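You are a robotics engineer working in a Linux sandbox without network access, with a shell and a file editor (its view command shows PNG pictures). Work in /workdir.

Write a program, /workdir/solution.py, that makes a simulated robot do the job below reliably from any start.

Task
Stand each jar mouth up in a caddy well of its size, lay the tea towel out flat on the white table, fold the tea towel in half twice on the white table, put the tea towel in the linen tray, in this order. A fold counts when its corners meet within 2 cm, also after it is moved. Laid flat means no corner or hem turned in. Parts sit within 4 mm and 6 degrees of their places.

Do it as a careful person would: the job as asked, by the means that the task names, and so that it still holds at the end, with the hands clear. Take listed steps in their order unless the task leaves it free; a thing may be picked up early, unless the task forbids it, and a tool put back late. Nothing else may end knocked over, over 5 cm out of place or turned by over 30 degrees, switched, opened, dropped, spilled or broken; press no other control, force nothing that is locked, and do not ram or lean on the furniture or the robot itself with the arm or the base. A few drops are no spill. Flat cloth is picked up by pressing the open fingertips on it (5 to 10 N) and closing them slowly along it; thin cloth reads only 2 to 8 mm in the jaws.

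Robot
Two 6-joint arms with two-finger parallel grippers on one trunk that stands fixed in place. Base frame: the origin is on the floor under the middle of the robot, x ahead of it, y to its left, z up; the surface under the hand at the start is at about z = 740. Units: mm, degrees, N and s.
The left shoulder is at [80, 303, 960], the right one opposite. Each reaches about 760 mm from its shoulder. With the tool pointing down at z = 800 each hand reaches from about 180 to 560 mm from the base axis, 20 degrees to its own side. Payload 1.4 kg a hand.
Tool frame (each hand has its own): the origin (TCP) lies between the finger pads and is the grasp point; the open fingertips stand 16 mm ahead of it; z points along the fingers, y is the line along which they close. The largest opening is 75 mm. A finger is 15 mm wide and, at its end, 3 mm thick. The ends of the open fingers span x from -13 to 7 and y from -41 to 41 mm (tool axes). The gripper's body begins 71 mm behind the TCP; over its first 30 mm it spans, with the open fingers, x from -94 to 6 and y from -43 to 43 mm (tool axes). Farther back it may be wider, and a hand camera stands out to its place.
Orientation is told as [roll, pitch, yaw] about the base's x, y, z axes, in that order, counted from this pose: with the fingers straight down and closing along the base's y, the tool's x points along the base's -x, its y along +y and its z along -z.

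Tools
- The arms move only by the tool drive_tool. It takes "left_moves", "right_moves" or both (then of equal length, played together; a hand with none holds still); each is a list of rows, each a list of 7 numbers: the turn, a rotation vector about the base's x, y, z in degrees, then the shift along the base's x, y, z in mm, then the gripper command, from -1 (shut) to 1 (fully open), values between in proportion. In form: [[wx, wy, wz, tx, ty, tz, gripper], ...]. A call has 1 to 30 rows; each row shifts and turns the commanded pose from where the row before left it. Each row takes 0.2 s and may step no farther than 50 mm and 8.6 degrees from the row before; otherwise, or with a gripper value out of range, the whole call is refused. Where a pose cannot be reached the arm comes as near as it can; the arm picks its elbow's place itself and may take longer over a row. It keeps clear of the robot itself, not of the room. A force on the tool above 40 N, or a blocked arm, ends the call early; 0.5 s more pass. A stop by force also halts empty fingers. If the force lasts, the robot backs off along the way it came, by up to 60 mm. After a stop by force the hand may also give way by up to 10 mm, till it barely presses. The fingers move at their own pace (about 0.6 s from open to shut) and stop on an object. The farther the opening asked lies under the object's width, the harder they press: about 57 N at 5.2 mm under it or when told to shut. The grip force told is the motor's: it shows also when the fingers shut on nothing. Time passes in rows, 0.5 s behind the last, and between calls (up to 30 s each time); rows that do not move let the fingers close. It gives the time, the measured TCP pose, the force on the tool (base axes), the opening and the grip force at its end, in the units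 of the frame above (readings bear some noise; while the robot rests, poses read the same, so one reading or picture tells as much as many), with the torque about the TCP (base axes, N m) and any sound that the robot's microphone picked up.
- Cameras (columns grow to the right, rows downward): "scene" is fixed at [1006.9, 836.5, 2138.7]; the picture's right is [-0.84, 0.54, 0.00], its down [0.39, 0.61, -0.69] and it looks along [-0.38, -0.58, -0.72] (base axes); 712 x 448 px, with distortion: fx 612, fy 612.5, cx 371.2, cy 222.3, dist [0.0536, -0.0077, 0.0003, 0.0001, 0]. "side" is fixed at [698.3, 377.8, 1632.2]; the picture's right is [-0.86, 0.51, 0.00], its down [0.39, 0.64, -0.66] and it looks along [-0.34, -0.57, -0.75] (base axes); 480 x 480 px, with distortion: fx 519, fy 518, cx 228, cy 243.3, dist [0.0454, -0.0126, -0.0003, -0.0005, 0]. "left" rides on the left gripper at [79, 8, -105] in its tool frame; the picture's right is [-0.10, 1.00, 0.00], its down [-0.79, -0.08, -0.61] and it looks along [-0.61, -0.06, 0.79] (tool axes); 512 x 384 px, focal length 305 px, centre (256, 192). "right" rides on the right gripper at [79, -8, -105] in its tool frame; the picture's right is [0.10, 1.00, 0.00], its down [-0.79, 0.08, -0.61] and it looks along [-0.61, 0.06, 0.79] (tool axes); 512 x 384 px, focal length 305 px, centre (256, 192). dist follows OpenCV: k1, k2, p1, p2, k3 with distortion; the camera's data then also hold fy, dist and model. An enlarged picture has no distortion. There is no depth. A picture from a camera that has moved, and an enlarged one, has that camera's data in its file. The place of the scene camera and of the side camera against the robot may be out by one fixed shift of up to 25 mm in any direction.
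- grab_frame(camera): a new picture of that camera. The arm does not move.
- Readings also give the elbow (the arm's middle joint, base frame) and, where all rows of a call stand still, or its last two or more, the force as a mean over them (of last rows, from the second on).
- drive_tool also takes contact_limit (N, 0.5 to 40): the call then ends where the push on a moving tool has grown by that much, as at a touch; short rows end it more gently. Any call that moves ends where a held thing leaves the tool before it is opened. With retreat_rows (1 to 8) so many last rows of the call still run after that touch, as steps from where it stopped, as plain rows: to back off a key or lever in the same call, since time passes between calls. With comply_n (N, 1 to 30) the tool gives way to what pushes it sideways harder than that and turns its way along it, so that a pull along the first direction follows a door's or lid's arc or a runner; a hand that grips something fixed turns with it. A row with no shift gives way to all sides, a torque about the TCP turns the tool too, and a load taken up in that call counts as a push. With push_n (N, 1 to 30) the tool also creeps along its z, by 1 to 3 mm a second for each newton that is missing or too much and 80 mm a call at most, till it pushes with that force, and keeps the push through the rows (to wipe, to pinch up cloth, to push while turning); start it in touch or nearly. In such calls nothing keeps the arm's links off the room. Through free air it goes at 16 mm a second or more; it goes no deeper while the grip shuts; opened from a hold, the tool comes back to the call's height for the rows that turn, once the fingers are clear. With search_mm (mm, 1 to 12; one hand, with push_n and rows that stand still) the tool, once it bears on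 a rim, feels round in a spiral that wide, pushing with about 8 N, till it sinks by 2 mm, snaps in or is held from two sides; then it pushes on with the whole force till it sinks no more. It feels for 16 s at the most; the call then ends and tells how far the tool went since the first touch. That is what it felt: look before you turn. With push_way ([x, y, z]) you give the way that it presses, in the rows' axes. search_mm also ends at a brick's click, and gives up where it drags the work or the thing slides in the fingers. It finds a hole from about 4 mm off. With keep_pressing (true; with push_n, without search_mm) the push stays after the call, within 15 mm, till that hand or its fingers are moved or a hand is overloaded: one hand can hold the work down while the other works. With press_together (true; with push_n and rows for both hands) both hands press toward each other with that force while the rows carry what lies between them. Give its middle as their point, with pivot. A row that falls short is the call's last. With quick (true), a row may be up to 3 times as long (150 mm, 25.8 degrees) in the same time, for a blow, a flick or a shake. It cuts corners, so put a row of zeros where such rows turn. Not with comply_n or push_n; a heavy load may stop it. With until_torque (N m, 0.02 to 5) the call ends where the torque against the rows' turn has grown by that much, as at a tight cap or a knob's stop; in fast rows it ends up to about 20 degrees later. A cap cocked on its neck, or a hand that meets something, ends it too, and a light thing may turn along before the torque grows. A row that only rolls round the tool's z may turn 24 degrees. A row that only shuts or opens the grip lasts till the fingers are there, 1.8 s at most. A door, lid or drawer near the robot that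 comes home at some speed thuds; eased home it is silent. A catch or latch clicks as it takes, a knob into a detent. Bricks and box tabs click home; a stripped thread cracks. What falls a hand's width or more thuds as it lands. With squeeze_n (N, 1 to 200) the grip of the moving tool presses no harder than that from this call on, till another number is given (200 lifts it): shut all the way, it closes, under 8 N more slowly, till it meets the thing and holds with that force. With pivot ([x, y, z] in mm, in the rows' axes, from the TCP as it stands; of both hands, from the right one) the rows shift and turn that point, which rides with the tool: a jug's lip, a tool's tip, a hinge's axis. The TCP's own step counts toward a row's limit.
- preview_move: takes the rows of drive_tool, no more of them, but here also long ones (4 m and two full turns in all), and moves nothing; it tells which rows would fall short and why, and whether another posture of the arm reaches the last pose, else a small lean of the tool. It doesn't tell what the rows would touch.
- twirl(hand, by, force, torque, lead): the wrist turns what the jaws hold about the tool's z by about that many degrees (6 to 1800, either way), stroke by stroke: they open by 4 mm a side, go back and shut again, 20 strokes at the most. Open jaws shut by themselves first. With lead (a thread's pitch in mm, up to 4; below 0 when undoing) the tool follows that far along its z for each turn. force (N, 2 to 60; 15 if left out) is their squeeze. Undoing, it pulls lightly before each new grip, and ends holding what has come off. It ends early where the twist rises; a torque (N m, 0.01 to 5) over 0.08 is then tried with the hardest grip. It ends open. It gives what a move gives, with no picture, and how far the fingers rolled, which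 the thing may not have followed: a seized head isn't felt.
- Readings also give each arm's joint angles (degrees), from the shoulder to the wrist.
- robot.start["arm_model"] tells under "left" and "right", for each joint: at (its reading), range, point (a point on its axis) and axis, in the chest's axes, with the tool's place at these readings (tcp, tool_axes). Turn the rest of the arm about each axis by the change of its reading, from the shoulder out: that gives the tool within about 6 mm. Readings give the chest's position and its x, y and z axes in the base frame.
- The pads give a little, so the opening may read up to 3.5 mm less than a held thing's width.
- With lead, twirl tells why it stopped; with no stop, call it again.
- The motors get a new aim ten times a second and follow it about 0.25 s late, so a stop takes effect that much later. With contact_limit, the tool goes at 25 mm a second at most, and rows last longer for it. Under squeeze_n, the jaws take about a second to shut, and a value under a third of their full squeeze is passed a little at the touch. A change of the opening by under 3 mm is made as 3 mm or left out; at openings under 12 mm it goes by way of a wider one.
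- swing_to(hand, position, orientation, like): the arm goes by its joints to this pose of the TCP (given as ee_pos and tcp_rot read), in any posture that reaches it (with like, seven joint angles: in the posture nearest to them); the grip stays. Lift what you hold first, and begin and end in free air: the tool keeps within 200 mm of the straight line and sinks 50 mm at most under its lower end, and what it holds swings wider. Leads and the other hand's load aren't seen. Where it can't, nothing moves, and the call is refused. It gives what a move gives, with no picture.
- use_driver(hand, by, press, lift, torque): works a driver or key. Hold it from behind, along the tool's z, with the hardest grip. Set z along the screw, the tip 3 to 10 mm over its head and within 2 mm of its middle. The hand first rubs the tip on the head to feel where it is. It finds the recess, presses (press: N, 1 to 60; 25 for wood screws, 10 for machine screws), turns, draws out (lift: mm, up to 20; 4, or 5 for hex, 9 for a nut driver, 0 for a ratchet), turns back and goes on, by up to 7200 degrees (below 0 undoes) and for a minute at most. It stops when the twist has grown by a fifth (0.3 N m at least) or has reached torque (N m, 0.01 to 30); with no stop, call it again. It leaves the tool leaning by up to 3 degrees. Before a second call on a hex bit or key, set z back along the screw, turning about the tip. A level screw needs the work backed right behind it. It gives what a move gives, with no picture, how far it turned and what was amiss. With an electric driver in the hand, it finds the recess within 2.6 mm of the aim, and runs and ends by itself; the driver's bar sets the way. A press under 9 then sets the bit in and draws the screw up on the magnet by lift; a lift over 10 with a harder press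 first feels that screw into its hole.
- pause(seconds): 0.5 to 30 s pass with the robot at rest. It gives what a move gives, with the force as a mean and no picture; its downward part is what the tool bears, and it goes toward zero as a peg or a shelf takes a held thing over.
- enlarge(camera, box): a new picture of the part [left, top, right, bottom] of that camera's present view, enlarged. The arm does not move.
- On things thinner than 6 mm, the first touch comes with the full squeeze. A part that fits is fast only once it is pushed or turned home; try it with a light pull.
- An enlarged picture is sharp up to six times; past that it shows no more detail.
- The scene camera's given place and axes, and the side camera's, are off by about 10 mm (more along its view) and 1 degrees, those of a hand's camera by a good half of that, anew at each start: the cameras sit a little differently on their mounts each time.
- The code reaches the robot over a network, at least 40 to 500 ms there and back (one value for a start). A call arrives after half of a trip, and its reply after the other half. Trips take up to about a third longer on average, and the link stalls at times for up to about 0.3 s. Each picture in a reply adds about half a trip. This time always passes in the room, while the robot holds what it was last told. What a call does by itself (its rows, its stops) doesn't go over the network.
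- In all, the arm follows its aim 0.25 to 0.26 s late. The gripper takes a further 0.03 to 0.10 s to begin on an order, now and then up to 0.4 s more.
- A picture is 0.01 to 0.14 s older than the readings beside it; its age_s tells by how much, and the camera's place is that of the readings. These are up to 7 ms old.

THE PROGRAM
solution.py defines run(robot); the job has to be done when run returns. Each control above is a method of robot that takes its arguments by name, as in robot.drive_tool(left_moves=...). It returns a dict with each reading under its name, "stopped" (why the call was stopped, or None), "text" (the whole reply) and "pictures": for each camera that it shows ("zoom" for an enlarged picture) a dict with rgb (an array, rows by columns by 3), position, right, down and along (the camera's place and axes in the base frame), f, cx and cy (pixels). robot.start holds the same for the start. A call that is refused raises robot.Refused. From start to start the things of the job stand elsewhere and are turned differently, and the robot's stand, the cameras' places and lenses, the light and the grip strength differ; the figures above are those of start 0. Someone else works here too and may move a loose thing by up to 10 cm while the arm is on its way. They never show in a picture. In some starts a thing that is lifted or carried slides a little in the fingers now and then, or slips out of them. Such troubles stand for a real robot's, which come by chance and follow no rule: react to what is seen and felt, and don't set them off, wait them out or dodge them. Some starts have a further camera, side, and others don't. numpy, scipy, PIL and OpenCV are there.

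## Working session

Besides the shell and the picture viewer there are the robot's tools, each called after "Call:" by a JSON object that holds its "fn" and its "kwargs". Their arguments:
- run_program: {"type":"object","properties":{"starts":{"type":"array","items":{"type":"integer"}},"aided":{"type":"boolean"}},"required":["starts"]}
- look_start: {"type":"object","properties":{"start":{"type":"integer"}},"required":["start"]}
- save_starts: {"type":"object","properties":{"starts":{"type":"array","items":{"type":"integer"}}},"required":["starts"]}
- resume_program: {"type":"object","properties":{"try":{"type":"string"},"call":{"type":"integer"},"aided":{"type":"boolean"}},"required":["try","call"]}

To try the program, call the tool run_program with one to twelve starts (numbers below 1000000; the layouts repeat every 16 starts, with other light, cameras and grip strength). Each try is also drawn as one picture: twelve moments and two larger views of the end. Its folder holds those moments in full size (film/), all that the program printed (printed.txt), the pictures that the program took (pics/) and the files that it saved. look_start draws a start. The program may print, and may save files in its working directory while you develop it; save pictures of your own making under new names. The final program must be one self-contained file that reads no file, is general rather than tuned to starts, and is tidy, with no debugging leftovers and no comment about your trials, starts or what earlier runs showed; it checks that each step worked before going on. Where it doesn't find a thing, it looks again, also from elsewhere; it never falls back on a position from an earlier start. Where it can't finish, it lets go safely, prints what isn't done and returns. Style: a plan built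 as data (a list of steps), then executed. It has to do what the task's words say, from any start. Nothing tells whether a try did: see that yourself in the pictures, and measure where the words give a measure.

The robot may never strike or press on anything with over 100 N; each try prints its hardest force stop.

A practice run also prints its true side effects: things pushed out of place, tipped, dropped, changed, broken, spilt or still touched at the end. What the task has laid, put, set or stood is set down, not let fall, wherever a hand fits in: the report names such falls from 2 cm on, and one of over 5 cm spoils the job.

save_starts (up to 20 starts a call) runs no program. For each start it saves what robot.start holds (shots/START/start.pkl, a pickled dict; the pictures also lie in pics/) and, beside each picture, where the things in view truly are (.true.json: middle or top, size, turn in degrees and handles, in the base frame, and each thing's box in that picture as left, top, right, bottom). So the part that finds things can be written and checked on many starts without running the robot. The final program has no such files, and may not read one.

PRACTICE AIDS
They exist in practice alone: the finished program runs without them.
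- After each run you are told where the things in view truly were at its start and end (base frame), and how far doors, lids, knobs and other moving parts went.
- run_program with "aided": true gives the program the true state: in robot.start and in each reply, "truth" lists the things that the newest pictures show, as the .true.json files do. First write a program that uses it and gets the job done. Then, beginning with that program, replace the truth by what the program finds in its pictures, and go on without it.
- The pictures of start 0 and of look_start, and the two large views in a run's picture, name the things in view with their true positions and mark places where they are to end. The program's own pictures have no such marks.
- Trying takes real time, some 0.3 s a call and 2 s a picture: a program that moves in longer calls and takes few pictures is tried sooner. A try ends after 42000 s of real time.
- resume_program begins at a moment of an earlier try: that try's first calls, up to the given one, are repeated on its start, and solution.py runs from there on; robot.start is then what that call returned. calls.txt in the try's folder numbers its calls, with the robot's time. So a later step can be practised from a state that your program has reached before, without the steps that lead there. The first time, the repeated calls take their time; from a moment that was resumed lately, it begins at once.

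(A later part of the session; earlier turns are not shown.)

```bash
cd /workdir; sed -i "s/trace('ramp',lambda r,h,a,o:/trace('ramp',lambda r,h,a,*o:/" dev/kit3.py; python3 build.py x_smoke2.py; (timeout 100 python3 dev/fake.py 1 runs/026_start1/t325.pk; tail -8 /tmp/fake_start1/out.txt | cut -c1-200) > /tmp/smoke.txt 2>&1 &
head -6 dev/t97.py | cut -c1-200; cat > /tmp/f.py <<'E'
import sys,pickle,glob,numpy as np; sys.path.insert(0,'/workdir/dev')
import sol
np.set_printoptions(precision=2,suppress=True,linewidth=200)
class U(pickle.Unpickler):
    def find_class(s,m,n):
        return getattr(sol,n) if hasattr(sol,n) and not m.startswith(('numpy','scipy','builtins','collections','functools')) else super().find_class(m,n)
for f in sorted(glob.glob('/workdir/runs/111_start148/t*.pk'))+[sorted(glob.glob(d+'/t???.pk'))[-1] for d in sorted(glob.glob('/workdir/runs/111_start1[45][1579]'))]:
    st=U(open(f,'rb')).load()[0]
    print(f[14:],*[(a.friction,((a.aim-a.read)/sol.DEG).round(1)) for a in st.arms])
E
python3 /tmp/f.py 2>&1 | sed 's/array//g' | cut -c1-260; wait; cat /tmp/smoke.txt
```

```text
3648 lines
import sys,pickle,time,glob,numpy as np; sys.path.insert(0,'/workdir/dev'); import sol; from sol import *
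sys.modules['__main__'].__dict__.update({k:v for k,v in sol.__dict__.items() if isinstance(v,type)})
np.set_printoptions(precision=1,suppress=True,linewidth=200,legacy='1.25')
exec(open("/workdir/dev/kit3.py").read())
def T(m,f,a,b,n=1):
    o=heading(f); l=left_of(o); return Oblong(at_height(m,740.)+np.array([a*o-b*l,a*o+b*l,-a*o+b*l,-a*o-b*l]),np.array([o+l]+[l]*(n-1)+[o]*(n>0)))
111_start148/t181.pk (([0.85, 0.75, 0.81, 0.9 , 1.14, 0.81]), ([-0.4,  0.5, -0.5,  0.5,  0.6, -0.8])) (([1.16, 0.67, 0.94, 1.15, 0.76, 0.85]), ([ 0.5,  0.8, -0.7,  0.3,  0.6,  0.8]))
111_start148/t208.pk (([0.97, 0.9 , 0.72, 1.02, 1.16, 0.88]), ([ 0.1, -0.9,  0.6,  1. ,  1.1,  0.8])) (([1.37, 0.93, 0.97, 1.37, 0.76, 0.98]), ([ 0.5, -0.9,  0.6,  1. , -0.6, -0.7]))
111_start148/t235.pk (([1.01, 0.71, 0.75, 1.09, 0.92, 0.86]), ([-0.2, -0.6, -1.8,  1.8, -0.4,  0.5])) (([1.26, 0.94, 1.07, 1.28, 0.74, 0.97]), ([ 0.4, -0.8, -1.1,  0.8, -0.5,  1. ]))
111_start148/t259.pk (([1.17, 0.69, 0.55, 1.1 , 0.95, 0.77]), ([-0.5, -0.8,  0.3,  1.4, -1. ,  0.4])) (([1.04, 0.92, 0.79, 1.28, 0.7 , 0.84]), ([ 0.3, -0.3,  0.6,  1.1, -0.7,  0.6]))
111_start148/t286.pk (([1.09, 0.85, 0.79, 1.1 , 1.13, 0.71]), ([-0.3, -0.6, -0.7,  0.8, -1. ,  0.5])) (([0.71, 0.99, 1.72, 1.72, 1.05, 0.94]), ([ 1.2,  2.4, -7.6,  1.3, -3.1,  2.7]))
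111_start148/t352.pk (([0.94, 0.92, 0.95, 0.99, 1.23, 0.71]), ([-0.4, -0.7,  0.7,  0.5,  0.6, -0.5])) (([0.7 , 1.14, 6.31, 9.06, 0.86, 0.9 ]), ([ 4.6,  3.5, -7.3,  7.3,  0.3,  1.8]))
111_start145/t726.pk (([0.97, 0.94, 1.01, 0.79, 0.71, 0.84]), ([ 0.8, -0.4,  0.9,  0.6,  0.8,  1.5])) (([0.72, 0.99, 0.93, 0.75, 0.71, 0.53]), ([ 0. , -0.9,  1.6,  0.4, -0.8, -0.2]))
111_start147/t721.pk (([1.32, 0.88, 0.94, 0.82, 0.84, 0.78]), ([-0.5, -0.3,  0.4,  0.7, -0.7,  0.5])) (([1.23, 1.  , 0.95, 0.87, 1.05, 0.7 ]), ([ 0.2, -0.5, -0.4,  1.3,  0.7, -0.8]))
111_start149/t680.pk (([1.42, 0.94, 0.91, 1.05, 0.81, 0.78]), ([-1. , -0.2,  0.4,  1.1, -1.8, -0.4])) (([1.05, 0.87, 0.94, 0.81, 0.63, 0.91]), ([ 0.3, -1.2,  1.1,  0.6, -0.6, -0.7]))
111_start151/t774.pk (([1.06, 0.77, 0.82, 0.7 , 0.87, 0.75]), ([-0.8, -0.5,  0.9,  0.2, -0.1, -0.8])) (([1.33, 0.68, 0.77, 1.04, 0.92, 0.79]), ([ 0.1, -0.5,  0.6,  1.1, -0.2, -0.2]))
111_start159/t601.pk (([1.  , 0.87, 0.95, 1.07, 0.9 , 0.55]), ([ 0.1, -0.1, -1.6,  1.1, -0.3,  0.2])) (([0.25, 0.97, 0.87, 0.74, 0.82, 1.24]), ([-0.2, -0.7, -0.3,  0.2,  0.7, -1.4]))
[17 43s r3 c4] HAUL Nudge NUDGE c2.8 gap999 turn0 l [495  -7]>[495  -7]
[24 57s r4 c5] sight ('left', array([15. , -1.8]), 'true corners', [[-1.0, 18.0], [49.0, 0.0]])
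[63 249s r4 c5] done [[498, -9, 5], [476, -156, 15], [518, -58, 59], [550, 125, 1]] [149, 194, 144, 116, 76, 291]  
[93 329s r9 c10] see_towel TROUBLE the tea towel is not in sight
[93 329s r9 c10] align TROUBLE the tea towel is not in sight
[93 329s r9 c10] will_do (np.False_, 'x', 3, 0)
[93 329s r9 c10] False 0.0 8.981286764144897
[93 329s r9 c10] END maxrss 344
```

```bash
cd /workdir; sed -n '271,281p' runs/111_start148/calls.txt | cut -c1-120; python3 - <<'E'
import glob,re,numpy as np
R=[]
for f in sorted(glob.glob('/workdir/runs/1[01]?_start*/out.txt')):
    if f<'/workdir/runs/108': continue
    w=None; on=False
    for l in open(f):
        if 'HAUL Doubling' in l: on=True; w=None; wc=None
        if on and '] carry' in l and 'TROUBLE' not in l: wc=re.search(r"\('[lr]', ([\d.]+), \d+\), \('[lr]', ([\d.]+)",l).groups()
        m=re.search(r'\] done (\[\[.*?\]\]) (\[.*?\]) ?(\[\(.*?\)\])?',l)
        if m and on:
            g=eval(m[2])
            if m[3] and w is None: w=eval(m[3])[0]; g0=g[:2]
            elif w: R.append((w[1],w[0],w[2],f[14:26],g0,max(g),g[:2],wc)); on=False
for r in sorted(R): print(*r)
E
grep -n "\.force\b\|grip_force" src/* | grep -v "kind.force\|SCOOP\|NUDGE"
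```

```text
271 586.0 s swing_to
272 592.8 s drive_tool
273 595.6 s drive_tool
274 598.5 s drive_tool
275 601.5 s drive_tool
276 610.6 s drive_tool
277 611.8 s drive_tool
278 612.8 s drive_tool
279 614.1 s drive_tool
280 616.5 s drive_tool
281 622.1 s drive_tool
1.6 r 53 110_start137 [30, 41] 199 [104, 199] ('1.6', '1.9')
1.6 r 54 109_start115 [39, 52] 221 [178, 163] ('1.6', '1.8')
1.7 l 53 109_start120 [36, 39] 204 [95, 204] ('1.7', '1.7')
1.7 r 53 109_start120 [25, 30] 226 [203, 199] ('1.7', '2.0')
1.7 r 59 109_start122 [8, 15] 45 [18, 25] ('1.7', '2.0')
1.8 l 54 109_start115 [20, 5] 157 [132, 120] ('1.8', '2.0')
1.8 r 54 111_start146 [8, 14] 120 [94, 82] ('1.5', '2.8')
1.8 r 54 111_start146 [34, 9] 73 [73, 17] ('1.8', '2.0')
1.8 r 60 108_start97/ [8, 14] 234 [172, 179] ('1.8', '1.8')
1.8 r 60 109_start111 [40, 12] 212 [212, 138] ('1.8', '1.9')
1.8 r 60 109_start113 [10, 34] 53 [8, 20] ('1.8', '2.9')
1.9 l 54 111_start147 [14, 16] 130 [97, 104] ('1.9', '2.6')
1.9 l 56 110_start133 [5, 17] 48 [9, 12] ('1.7', '2.5')
1.9 l 56 111_start149 [5, 18] 73 [73, 32] ('1.9', '2.5')
1.9 r 53 110_start136 [19, 8] 176 [163, 143] ('1.5', '2.7')
1.9 r 54 110_start130 [7, 7] 54 [14, 23] ('1.9', '2.9')
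2.1 l 52 111_start151 [7, 37] 67 [10, 45] ('2.1', '2.1')
2.2 l 52 109_start119 [8, 10] 46 [45, 8] ('2.4', '2.4')
2.2 l 56 109_start117 [21, 23] 39 [24, 7] ('2.6', '1.9')
2.2 r 54 111_start147 [9, 15] 44 [5, 11] ('2.2', '3.0')
2.3 l 53 111_start152 [14, 25] 46 [44, 23] ('2.3', '2.0')
2.3 l 55 110_start132 [16, 9] 73 [33, 23] ('2.3', '2.6')
2.3 l 60 108_start102 [12, 20] 46 [7, 17] ('2.3', '1.8')
2.3 l 60 110_start129 [6, 21] 53 [22, 25] ('2.2', '1.6')
2.3 r 55 108_start100 [16, 16] 35 [5, 33] ('2.5', '1.9')
2.3 r 55 111_start156 [12, 9] 45 [4, 37] ('2.3', '2.0')
2.3 r 60 110_start134 [8, 10] 51 [12, 32] ('2.3', '1.8')
2.4 l 53 108_start104 [5, 7] 31 [27, 3] ('2.4', '2.0')
2.4 l 54 109_start115 [55, 22] 49 [27, 24] ('2.4', '1.8')
2.4 r 52 110_start135 [89, 9] 63 [33, 12] ('2.4', '2.8')
2.4 r 53 108_start104 [19, 14] 35 [19, 17] ('2.4', '2.4')
2.4 r 53 108_start105 [14, 32] 41 [4, 13] ('2.4', '2.1')
2.4 r 53 108_start105 [20, 7] 55 [29, 3] ('2.4', '1.8')
2.4 r 54 108_start99/ [10, 18] 61 [16, 18] ('2.4', '1.8')
2.4 r 59 110_start138 [8, 37] 88 [38, 88] ('2.4', '1.8')
2.4 r 60 108_start97/ [30, 29] 79 [27, 32] ('2.4', '2.4')
2.4 r 60 109_start111 [49, 8] 37 [37, 12] ('2.4', '2.9')
2.4 r 60 109_start113 [23, 14] 33 [3, 19] ('2.4', '1.8')
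2.4 r 60 109_start118 [21, 4] 46 [32, 19] ('2.4', '1.9')
2.4 r 60 111_start150 [5, 10] 103 [6, 30] ('2.4', '1.8')
2.5 l 52 109_start119 [33, 16] 71 [48, 12] ('2.5', '1.9')
2.5 l 55 109_start116 [22, 24] 74 [34, 48] ('2.5', '1.8')
2.5 l 60 110_start134 [13, 30] 55 [13, 31] ('2.5', '2.0')
2.5 r 56 109_start116 [10, 5] 54 [30, 6] ('2.5', '1.8')
2.5 r 59 109_start122 [15, 53] 65 [20, 44] ('2.5', '1.7')
2.5 r 59 111_start154 [27, 19] 62 [23, 36] ('2.5', '3.4')
2.5 r 60 110_start143 [20, 16] 34 [7, 24] ('2.5', '2.5')
2.6 l 52 108_start103 [16, 17] 85 [22, 6] ('2.6', '1.6')
2.6 l 53 110_start137 [6, 16] 53 [14, 31] ('2.6', '1.9')
2.6 l 54 109_start114 [3, 5] 59 [26, 7] ('2.6', '1.9')
2.6 r 53 109_start121 [4, 59] 148 [90, 65] ('2.6', '1.9')
2.6 r 53 111_start153 [6, 9] 48 [3, 27] ('2.4', '1.9')
2.6 r 54 110_start142 [19, 12] 45 [10, 5] ('2.6', '2.7')
2.7 l 53 110_start136 [5, 8] 62 [6, 39] ('2.7', '1.9')
2.9 r 53 109_start121 [22, 12] 89 [64, 24] ('2.9', '2.6')
src/10_arm.py:65:        self.grip_force = reading[self.name + "_grip_force"]
src/10_arm.py:66:        self.force = np.array(reading[self.name + "_ft_force"], float)
```

```bash
cd /workdir; cat > /tmp/e.py <<'E'
import sys; sys.path.insert(0,'/workdir/dev')
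from ed import *
sub('72_towel_haul.py',
('depth=28, force=2, cant=58 * DEG, firmness=15, parting=14)','depth=28, force=2, bulk=2.05, cant=58 * DEG,\n             firmness=15, parting=14)'),
('drop=16, depth=34, parting=22)','drop=16, depth=34, bulk=1.4, parting=22)'),
('''        if arm.width < self.pulls[arm].kind.bulk:
            raise Trouble("the finger does not get under the towel")
''','''        """Draws a hand that lies on its side back out if it has not got all the layers."""
        pull = self.pulls[arm]
        if arm.width < pull.kind.bulk:
            self.rig.set_jaws({arm: pull.kind.parting})
            self.rig.follow({arm: [arm.shift_tip(arm.joints, 45 * heading(pull.outward[0]) + 6 * UP)]}, speed=0.3)
            raise Trouble("the finger does not get under the towel")
'''))
sub('10_arm.py',('''        self.grip_force = reading[self.name + "_grip_force"]
        self.force = np.array(reading[self.name + "_ft_force"], float)
''',''))
sub('20_rig.py',('''                arm.friction[moved] *= np.clip(ratio[moved], 0.6, 1.6) ** 0.2
''','''                arm.friction = np.clip(arm.friction * np.clip(ratio, 0.6, 1.6) ** (0.2 * moved), 0.5, 1.7)
'''))
sub('50_station.py',('''                self.rig.follow({arm: path}, rest=2)
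            return number
''','''                self.rig.follow({arm: path}, rest=2)
            if abs(arm.aim - arm.read).max() > 3 * DEG:
                self.rig.resync(arm)
            return number
'''))
sub('74_towel_steps.py',('TIME_LIMIT = 4200.0','TIME_LIMIT = 4500.0'),('widest_ledge: float = 18.0','widest_ledge: float = 16.0'))
s=open('/workdir/src/80_plan.py').read().replace('tries=20','tries=40'); open('/workdir/src/80_plan.py','w').write(s)
E
python3 /tmp/e.py && python3 build.py && python3 - <<'E'
import sys,ast,builtins,re; sys.path.insert(0,'/workdir')
import solution
s=open('/workdir/solution.py').read(); t=ast.parse(s)
stored={n.id for n in ast.walk(t) if isinstance(n,ast.Name) and isinstance(n.ctx,ast.Store)}|{n.arg for n in ast.walk(t) if isinstance(n,ast.arg)}|{n.name for n in ast.walk(t) if isinstance(n,(ast.FunctionDef,ast.ExceptHandler))}
print('undefined',{n.id for n in ast.walk(t) if isinstance(n,ast.Name)}-stored-set(dir(solution))-set(dir(builtins)))
print(re.findall(r'.*(?:rig\.time|grip_force|arm\.force|truth|open\().*',s), solution.TIME_LIMIT, solution.HOOK.bulk, solution.SCOOP.bulk)
E
```

```text
3460 lines
undefined set()
[] 4500.0 2.05 1.4
```

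Call:
{"fn": "run_program", "kwargs": {"starts": [160,161,162,163,164,165,166,167,168,169,170,171], "aided": false}}

```text
start 160: the program ran to its end; ended at 2471 s after 896 calls; force stops 0; side effects: none; picture: runs/112_start160/film.png
truly, at the start (base frame, mm): jar caddy middle [533.0, -22.0, 757.0], turned -138.0 degrees; small washed jar middle [554.0, -207.0, 773.0], turned -109.0 degrees; small washed jar middle [418.0, -56.0, 773.0], turned -148.0 degrees; large washed jar middle [567.0, -358.0, 787.0], turned -147.0 degrees; large washed jar middle [333.0, -165.0, 787.0], turned -139.0 degrees; tea towel middle [337.0, -373.0, 763.0], its own corners [[355.0, -356.0, 741.0], [214.0, -416.0, 763.0], [297.0, -378.0, 802.0], [461.0, -342.0, 741.0]], 23% lying open; tray top [26.0, -528.0, 744.0], turned -135.0 degrees; linen tray middle [26.0, -528.0, 752.0], turned -135.0 degrees
truly, at the end (base frame, mm): jar caddy middle [532.0, -22.0, 757.0], turned -138.0 degrees; small washed jar middle [458.0, 60.0, 783.0], turned -78.0 degrees; small washed jar middle [499.0, 14.0, 783.0], turned -137.0 degrees; large washed jar middle [600.0, -97.0, 797.0], turned -119.0 degrees; large washed jar middle [547.0, -39.0, 797.0], turned -114.0 degrees; tea towel middle [379.0, -350.0, 755.0], its own corners [[310.0, -429.0, 741.0], [395.0, -297.0, 741.0], [296.0, -150.0, 747.0], [371.0, -261.0, 744.0]], 30% lying open; white table top [323.0, -373.0, 740.0], turned 45.0 degrees; tray top [26.0, -528.0, 744.0], turned -135.0 degrees; linen tray middle [26.0, -528.0, 752.0], turned -135.0 degrees
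Not done: lay the tea towel out flat; fold the tea towel in half; fold the tea towel in half again; put the tea towel in the linen tray; have the tea towel as neat as is asked (the time is up).

start 161: the program ran to its end; ended at 2468 s after 985 calls; force stops 0; side effects: none; picture: runs/112_start161/film.png
truly, at the start (base frame, mm): jar caddy middle [564.0, 397.0, 757.0], turned -108.0 degrees; small washed jar middle [315.0, 358.0, 773.0], turned 122.0 degrees; small washed jar middle [332.0, 94.0, 773.0], turned -70.0 degrees; large washed jar middle [498.0, 188.0, 787.0], turned 0.0 degrees; large washed jar middle [415.0, 138.0, 787.0], turned -31.0 degrees; tea towel middle [500.0, -30.0, 761.0], its own corners [[495.0, -18.0, 745.0], [471.0, -165.0, 755.0], [515.0, -67.0, 799.0], [549.0, 115.0, 741.0]], 24% lying open; white table top [542.0, -35.0, 740.0], turned 90.0 degrees; tray top [442.0, -355.0, 744.0], turned -90.0 degrees; linen tray middle [442.0, -355.0, 752.0], turned -90.0 degrees
truly, at the end (base frame, mm): jar caddy middle [563.0, 394.0, 757.0], turned -107.0 degrees; small washed jar middle [517.0, 409.0, 783.0], turned 52.0 degrees; small washed jar middle [457.0, 425.0, 783.0], turned -6.0 degrees; large washed jar middle [659.0, 365.0, 797.0], turned 21.0 degrees; large washed jar middle [586.0, 386.0, 797.0], turned -156.0 degrees; tea towel middle [414.0, -355.0, 749.0], its own corners [[326.0, -276.0, 745.0], [325.0, -280.0, 746.0], [338.0, -271.0, 756.0], [323.0, -278.0, 747.0]], 26% lying open; white table top [542.0, -35.0, 740.0], turned 90.0 degrees; tray top [442.0, -355.0, 744.0], turned -90.0 degrees; linen tray middle [442.0, -355.0, 752.0], turned -90.0 degrees

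start 162: the program ran to its end; ended at 1626 s after 681 calls; force stops 0; side effects: none; picture: runs/112_start162/film.png
truly, at the start (base frame, mm): jar caddy middle [388.0, 342.0, 757.0], turned 92.0 degrees; small washed jar middle [615.0, 170.0, 773.0], turned -111.0 degrees; small washed jar middle [284.0, 156.0, 773.0], turned 18.0 degrees; large washed jar middle [714.0, 223.0, 787.0], turned -6.0 degrees; large washed jar middle [373.0, 167.0, 787.0], turned 144.0 degrees; tea towel middle [504.0, -32.0, 761.0], its own corners [[509.0, 8.0, 741.0], [428.0, -138.0, 760.0], [465.0, -54.0, 798.0], [590.0, 75.0, 741.0]], 24% lying open; tray top [392.0, -355.0, 744.0], turned -90.0 degrees; linen tray middle [392.0, -355.0, 752.0], turned -90.0 degrees
truly, at the end (base frame, mm): jar caddy middle [382.0, 340.0, 757.0], turned 94.0 degrees; small washed jar middle [491.0, 347.0, 783.0], turned -91.0 degrees; small washed jar middle [429.0, 343.0, 783.0], turned 91.0 degrees; large washed jar middle [360.0, 339.0, 797.0], turned 41.0 degrees; large washed jar middle [281.0, 334.0, 797.0], turned 168.0 degrees; tea towel middle [368.0, -352.0, 749.0], its own corners [[268.0, -272.0, 745.0], [271.0, -274.0, 747.0], [282.0, -288.0, 750.0], [282.0, -282.0, 752.0]], 27% lying open; white table top [492.0, -35.0, 740.0], turned 90.0 degrees; tray top [392.0, -355.0, 744.0], turned -90.0 degrees; linen tray middle [392.0, -355.0, 752.0], turned -90.0 degrees

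start 163: the program ran to its end; ended at 2976 s after 1053 calls; force stops 0; side effects: none; picture: runs/112_start163/film.png
truly, at the start (base frame, mm): jar caddy middle [454.0, 357.0, 757.0], turned 86.0 degrees; small washed jar middle [707.0, 265.0, 773.0], turned -151.0 degrees; small washed jar middle [464.0, 206.0, 773.0], turned -142.0 degrees; large washed jar middle [567.0, 248.0, 787.0], turned -90.0 degrees; large washed jar middle [391.0, 79.0, 787.0], turned -74.0 degrees; tea towel middle [543.0, -67.0, 764.0], its own corners [[541.0, -45.0, 741.0], [496.0, -157.0, 764.0], [516.0, -87.0, 823.0], [559.0, 83.0, 741.0]], 22% lying open; white table top [542.0, -35.0, 740.0], turned 90.0 degrees; tray top [442.0, -355.0, 744.0], turned -90.0 degrees; linen tray middle [442.0, -355.0, 752.0], turned -90.0 degrees
truly, at the end (base frame, mm): jar caddy middle [452.0, 358.0, 757.0], turned 86.0 degrees; small washed jar middle [500.0, 355.0, 783.0], turned -125.0 degrees; small washed jar middle [562.0, 350.0, 783.0], turned -124.0 degrees; large washed jar middle [351.0, 365.0, 797.0], turned -32.0 degrees; large washed jar middle [429.0, 360.0, 797.0], turned -32.0 degrees; tea towel middle [466.0, -11.0, 743.0], its own corners [[635.0, 53.0, 743.0], [607.0, 48.0, 743.0], [329.0, 102.0, 741.0], [351.0, 53.0, 743.0]], 47% lying open; white table top [542.0, -35.0, 740.0], turned 90.0 degrees; tray top [442.0, -355.0, 744.0], turned -90.0 degrees; linen tray middle [442.0, -355.0, 752.0], turned -90.0 degrees
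Not done: fold the tea towel in half again; put the tea towel in the linen tray; have the tea towel as neat as is asked (the time is up).

start 164: the program ran to its end; ended at 2906 s after 1051 calls; force stops 0; side effects: none; picture: runs/112_start164/film.png
truly, at the start (base frame, mm): jar caddy middle [452.0, 301.0, 757.0], turned -90.0 degrees; small washed jar middle [565.0, 142.0, 773.0], turned -70.0 degrees; small washed jar middle [347.0, 211.0, 773.0], turned -120.0 degrees; large washed jar middle [668.0, 85.0, 787.0], turned -152.0 degrees; large washed jar middle [395.0, 97.0, 787.0], turned 73.0 degrees; tea towel middle [509.0, -115.0, 758.0], its own corners [[502.0, -94.0, 743.0], [425.0, -222.0, 767.0], [550.0, -180.0, 765.0], [556.0, 28.0, 741.0]], 27% lying open; white table top [542.0, -85.0, 740.0], turned 90.0 degrees; tray top [442.0, -405.0, 744.0], turned -90.0 degrees; linen tray middle [442.0, -405.0, 752.0], turned -90.0 degrees
truly, at the end (base frame, mm): jar caddy middle [446.0, 299.0, 757.0], turned -90.0 degrees; small washed jar middle [397.0, 300.0, 783.0], turned -52.0 degrees; small washed jar middle [336.0, 299.0, 783.0], turned -24.0 degrees; large washed jar middle [548.0, 299.0, 797.0], turned -170.0 degrees; large washed jar middle [469.0, 299.0, 797.0], turned 105.0 degrees; tea towel middle [614.0, -50.0, 756.0], its own corners [[575.0, 72.0, 741.0], [638.0, -184.0, 741.0], [617.0, -192.0, 741.0], [598.0, 125.0, 751.0]], 25% lying open; white table top [542.0, -85.0, 740.0], turned 90.0 degrees; tray top [442.0, -405.0, 744.0], turned -90.0 degrees; linen tray middle [442.0, -405.0, 752.0], turned -90.0 degrees
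Not done: lay the tea towel out flat; fold the tea towel in half; fold the tea towel in half again; put the tea towel in the linen tray; have the tea towel as neat as is asked (the time is up).

start 165: the program ran to its end; ended at 2327 s after 887 calls; force stops 0; side effects: none; picture: runs/112_start165/film.png
truly, at the start (base frame, mm): jar caddy middle [436.0, 262.0, 757.0], turned -91.0 degrees; small washed jar middle [424.0, 127.0, 773.0], turned -80.0 degrees; small washed jar middle [323.0, 125.0, 773.0], turned -49.0 degrees; large washed jar middle [650.0, 43.0, 787.0], turned -61.0 degrees; large washed jar middle [344.0, 44.0, 787.0], turned -17.0 degrees; tea towel middle [447.0, -171.0, 760.0], its own corners [[466.0, -151.0, 741.0], [368.0, -294.0, 755.0], [400.0, -192.0, 792.0], [543.0, -88.0, 741.0]], 24% lying open; white table top [492.0, -135.0, 740.0], turned 90.0 degrees; tray top [392.0, -455.0, 744.0], turned -90.0 degrees; linen tray middle [392.0, -455.0, 752.0], turned -90.0 degrees
truly, at the end (base frame, mm): jar caddy middle [432.0, 261.0, 757.0], turned -92.0 degrees; small washed jar middle [384.0, 263.0, 783.0], turned -56.0 degrees; small washed jar middle [321.0, 265.0, 783.0], turned -16.0 degrees; large washed jar middle [535.0, 257.0, 797.0], turned -79.0 degrees; large washed jar middle [455.0, 261.0, 797.0], turned 17.0 degrees; tea towel middle [375.0, -469.0, 748.0], its own corners [[287.0, -389.0, 748.0], [287.0, -393.0, 750.0], [288.0, -398.0, 745.0], [280.0, -391.0, 749.0]], 26% lying open; white table top [492.0, -135.0, 740.0], turned 90.0 degrees; tray top [392.0, -455.0, 744.0], turned -90.0 degrees; linen tray middle [392.0, -455.0, 752.0], turned -90.0 degrees

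start 166: the program ran to its end; ended at 1927 s after 786 calls; force stops 0; side effects: none; picture: runs/112_start166/film.png
truly, at the start (base frame, mm): jar caddy middle [455.0, 346.0, 757.0], turned 117.0 degrees; small washed jar middle [626.0, 186.0, 773.0], turned -54.0 degrees; small washed jar middle [253.0, 321.0, 773.0], turned -150.0 degrees; large washed jar middle [604.0, 61.0, 787.0], turned -59.0 degrees; large washed jar middle [440.0, 172.0, 787.0], turned -38.0 degrees; tea towel middle [485.0, -101.0, 760.0], its own corners [[476.0, -88.0, 741.0], [487.0, -232.0, 765.0], [465.0, -139.0, 780.0], [490.0, 55.0, 741.0]], 24% lying open; white table top [492.0, -85.0, 740.0], turned 90.0 degrees; tray top [392.0, -405.0, 744.0], turned -90.0 degrees; linen tray middle [392.0, -405.0, 752.0], turned -90.0 degrees
truly, at the end (base frame, mm): jar caddy middle [446.0, 341.0, 757.0], turned 118.0 degrees; small washed jar middle [542.0, 392.0, 783.0], turned -16.0 degrees; small washed jar middle [489.0, 365.0, 783.0], turned 104.0 degrees; large washed jar middle [425.0, 331.0, 797.0], turned -40.0 degrees; large washed jar middle [357.0, 293.0, 797.0], turned 4.0 degrees; tea towel middle [407.0, -402.0, 748.0], its own corners [[497.0, -316.0, 746.0], [496.0, -321.0, 745.0], [494.0, -328.0, 756.0], [490.0, -336.0, 753.0]], 27% lying open; white table top [492.0, -85.0, 740.0], turned 90.0 degrees; tray top [392.0, -405.0, 744.0], turned -90.0 degrees; linen tray middle [392.0, -405.0, 752.0], turned -90.0 degrees

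start 167: the program ran to its end; ended at 2628 s after 1112 calls; force stops 0; side effects: none; picture: runs/112_start167/film.png
truly, at the start (base frame, mm): jar caddy middle [360.0, 380.0, 757.0], turned -68.0 degrees; small washed jar middle [442.0, 229.0, 773.0], turned 63.0 degrees; small washed jar middle [265.0, 149.0, 773.0], turned -115.0 degrees; large washed jar middle [555.0, 117.0, 787.0], turned -155.0 degrees; large washed jar middle [334.0, 50.0, 787.0], turned 82.0 degrees; tea towel middle [494.0, -107.0, 763.0], its own corners [[516.0, -93.0, 741.0], [402.0, -202.0, 763.0], [466.0, -108.0, 798.0], [593.0, -45.0, 741.0]], 23% lying open; tray top [392.0, -405.0, 744.0], turned -90.0 degrees; linen tray middle [392.0, -405.0, 752.0], turned -90.0 degrees
truly, at the end (base frame, mm): jar caddy middle [358.0, 384.0, 757.0], turned -68.0 degrees; small washed jar middle [314.0, 365.0, 783.0], turned 123.0 degrees; small washed jar middle [257.0, 343.0, 783.0], turned -42.0 degrees; large washed jar middle [379.0, 392.0, 797.0], turned -118.0 degrees; large washed jar middle [452.0, 422.0, 797.0], turned 142.0 degrees; tea towel middle [368.0, -405.0, 750.0], its own corners [[284.0, -318.0, 745.0], [283.0, -315.0, 746.0], [291.0, -324.0, 757.0], [288.0, -326.0, 757.0]], 26% lying open; white table top [492.0, -85.0, 740.0], turned 90.0 degrees; tray top [396.0, -413.0, 744.0], turned -89.0 degrees; linen tray middle [396.0, -413.0, 752.0], turned -89.0 degrees
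Not done: have the tea towel as neat as is asked (its corners may be over 2 cm apart).

start 168: the program ran to its end; ended at 1057 s after 456 calls; force stops 0; side effects: none; picture: runs/112_start168/film.png
truly, at the start (base frame, mm): jar caddy middle [425.0, 351.0, 757.0], turned -107.0 degrees; small washed jar middle [497.0, 137.0, 773.0], turned -172.0 degrees; small washed jar middle [636.0, 160.0, 773.0], turned 138.0 degrees; large washed jar middle [287.0, 123.0, 787.0], turned -147.0 degrees; large washed jar middle [386.0, 136.0, 787.0], turned 37.0 degrees; tea towel middle [384.0, -96.0, 760.0], its own corners [[383.0, -91.0, 741.0], [334.0, -211.0, 765.0], [375.0, -130.0, 787.0], [427.0, 15.0, 743.0]], 25% lying open; white table top [492.0, -85.0, 740.0], turned 90.0 degrees; tray top [392.0, -405.0, 744.0], turned -90.0 degrees; linen tray middle [392.0, -405.0, 752.0], turned -90.0 degrees
truly, at the end (base frame, mm): jar caddy middle [423.0, 353.0, 757.0], turned -106.0 degrees; small washed jar middle [377.0, 365.0, 783.0], turned -147.0 degrees; small washed jar middle [317.0, 382.0, 783.0], turned -144.0 degrees; large washed jar middle [445.0, 347.0, 797.0], turned -75.0 degrees; large washed jar middle [520.0, 326.0, 797.0], turned 72.0 degrees; tea towel middle [396.0, -432.0, 750.0], its own corners [[502.0, -437.0, 759.0], [486.0, -422.0, 761.0], [493.0, -352.0, 746.0], [492.0, -342.0, 745.0]], 27% lying open; white table top [492.0, -85.0, 740.0], turned 90.0 degrees; tray top [392.0, -405.0, 744.0], turned -90.0 degrees; linen tray middle [392.0, -405.0, 752.0], turned -90.0 degrees

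start 169: the program ran to its end; ended at 2888 s after 1168 calls; force stops 0; side effects: none; picture: runs/112_start169/film.png
truly, at the start (base frame, mm): jar caddy middle [341.0, 380.0, 757.0], turned -101.0 degrees; small washed jar middle [348.0, 146.0, 773.0], turned -1.0 degrees; small washed jar middle [639.0, 257.0, 773.0], turned -112.0 degrees; large washed jar middle [497.0, 217.0, 787.0], turned 13.0 degrees; large washed jar middle [301.0, 229.0, 787.0], turned -15.0 degrees; tea towel middle [419.0, -26.0, 761.0], its own corners [[428.0, -3.0, 743.0], [353.0, -140.0, 756.0], [407.0, -29.0, 787.0], [479.0, 79.0, 741.0]], 23% lying open; white table top [442.0, -35.0, 740.0], turned 90.0 degrees; tray top [342.0, -355.0, 744.0], turned -90.0 degrees; linen tray middle [342.0, -355.0, 752.0], turned -90.0 degrees
truly, at the end (base frame, mm): jar caddy middle [339.0, 381.0, 757.0], turned -99.0 degrees; small washed jar middle [231.0, 398.0, 783.0], turned 41.0 degrees; small washed jar middle [291.0, 388.0, 783.0], turned -24.0 degrees; large washed jar middle [360.0, 377.0, 797.0], turned 23.0 degrees; large washed jar middle [439.0, 365.0, 797.0], turned 54.0 degrees; tea towel middle [329.0, -349.0, 750.0], its own corners [[273.0, -262.0, 769.0], [271.0, -267.0, 770.0], [267.0, -251.0, 758.0], [250.0, -259.0, 754.0]], 27% lying open; white table top [442.0, -35.0, 740.0], turned 90.0 degrees; tray top [342.0, -355.0, 744.0], turned -90.0 degrees; linen tray middle [342.0, -355.0, 752.0], turned -90.0 degrees
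Not done: put the tea towel in the linen tray; have the tea towel as neat as is asked (the time is up).

start 170: the program ran to its end; ended at 2680 s after 954 calls; force stops 0; side effects: none; picture: runs/112_start170/film.png
truly, at the start (base frame, mm): jar caddy middle [369.0, 406.0, 757.0], turned -54.0 degrees; small washed jar middle [363.0, 144.0, 773.0], turned 136.0 degrees; small washed jar middle [292.0, 236.0, 773.0], turned -9.0 degrees; large washed jar middle [615.0, 221.0, 787.0], turned -83.0 degrees; large washed jar middle [274.0, 146.0, 787.0], turned -16.0 degrees; tea towel middle [481.0, -52.0, 760.0], its own corners [[504.0, -45.0, 741.0], [428.0, -164.0, 746.0], [460.0, -77.0, 789.0], [547.0, 46.0, 742.0]], 22% lying open; white table top [492.0, -35.0, 740.0], turned 90.0 degrees; tray top [392.0, -355.0, 744.0], turned -90.0 degrees; linen tray middle [392.0, -355.0, 752.0], turned -90.0 degrees
truly, at the end (base frame, mm): jar caddy middle [367.0, 407.0, 757.0], turned -52.0 degrees; small washed jar middle [328.0, 377.0, 783.0], turned -147.0 degrees; small washed jar middle [280.0, 340.0, 783.0], turned 138.0 degrees; large washed jar middle [385.0, 421.0, 797.0], turned -53.0 degrees; large washed jar middle [447.0, 469.0, 797.0], turned 85.0 degrees; tea towel middle [416.0, -148.0, 757.0], its own corners [[360.0, -226.0, 742.0], [365.0, -230.0, 743.0], [373.0, -238.0, 741.0], [360.0, -232.0, 741.0]], 19% lying open; white table top [492.0, -35.0, 740.0], turned 90.0 degrees; tray top [392.0, -355.0, 744.0], turned -90.0 degrees; linen tray middle [392.0, -355.0, 752.0], turned -90.0 degrees
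Not done: fold the tea towel in half again; put the tea towel in the linen tray; have the tea towel as neat as is asked (the corners of the folded tea towel do not meet).

start 171: the program ran to its end; ended at 1295 s after 562 calls; force stops 0; side effects: wj towel on the floor; picture: runs/112_start171/film.png
truly, at the start (base frame, mm): jar caddy middle [423.0, 720.0, 757.0], turned -101.0 degrees; small washed jar middle [590.0, 592.0, 773.0], turned 44.0 degrees; small washed jar middle [389.0, 367.0, 773.0], turned 124.0 degrees; large washed jar middle [483.0, 574.0, 787.0], turned -19.0 degrees; large washed jar middle [337.0, 562.0, 787.0], turned -5.0 degrees; tea towel middle [476.0, 243.0, 761.0], its own corners [[476.0, 262.0, 741.0], [484.0, 99.0, 770.0], [439.0, 230.0, 796.0], [493.0, 400.0, 742.0]], 25% lying open; tray top [442.0, -55.0, 744.0], turned -90.0 degrees; linen tray middle [442.0, -55.0, 752.0], turned -90.0 degrees
truly, at the end (base frame, mm): jar caddy middle [420.0, 716.0, 757.0], turned -102.0 degrees; small washed jar middle [312.0, 739.0, 783.0], turned 74.0 degrees; small washed jar middle [372.0, 726.0, 783.0], turned 125.0 degrees; large washed jar middle [520.0, 695.0, 797.0], turned -20.0 degrees; large washed jar middle [442.0, 711.0, 797.0], turned -32.0 degrees; tea towel middle [199.0, 376.0, 11.0], its own corners [[185.0, 508.0, 9.0], [358.0, 394.0, 1.0], [71.0, 405.0, 3.0], [61.0, 400.0, 1.0]], 34% lying open; white table top [542.0, 265.0, 740.0], turned 90.0 degrees; tray top [419.0, -56.0, 744.0], turned -86.0 degrees
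Not done: lay the tea towel out flat; fold the tea towel in half; fold the tea towel in half again; put the tea towel in the linen tray; have the tea towel as neat as is asked (the tea towel is not in sight).
```

```bash
cd /workdir; sed -i 's/^TIME_LIMIT = 4500.0/TIME_LIMIT = 20000.0/' src/74_towel_steps.py; python3 build.py; diff solution.py runs/112_start160/solution.py; python3 - <<'E'
import itertools,math
C={161:[[326,-276,745],[325,-280,746],[338,-271,756],[323,-278,747]],162:[[268,-272,745],[271,-274,747],[282,-288,750],[282,-282,752]],165:[[287,-389,748],[287,-393,750],[288,-398,745],[280,-391,749]],166:[[497,-316,746],[496,-321,745],[494,-328,756],[490,-336,753]],167:[[284,-318,745],[283,-315,746],[291,-324,757],[288,-326,757]],168:[[502,-437,759],[486,-422,761],[493,-352,746],[492,-342,745]],169:[[273,-262,769],[271,-267,770],[267,-251,758],[250,-259,754]]}
for k,c in C.items(): print(k,round(max(math.dist(a,b) for a,b in itertools.combinations(c,2)),1))
E
```

```text
3460 lines
2884c2884
< TIME_LIMIT = 20000.0
---
> TIME_LIMIT = 4500.0
161 18.8
162 21.8
165 11.4
166 22.3
167 16.3
168 96.5
169 27.6
```

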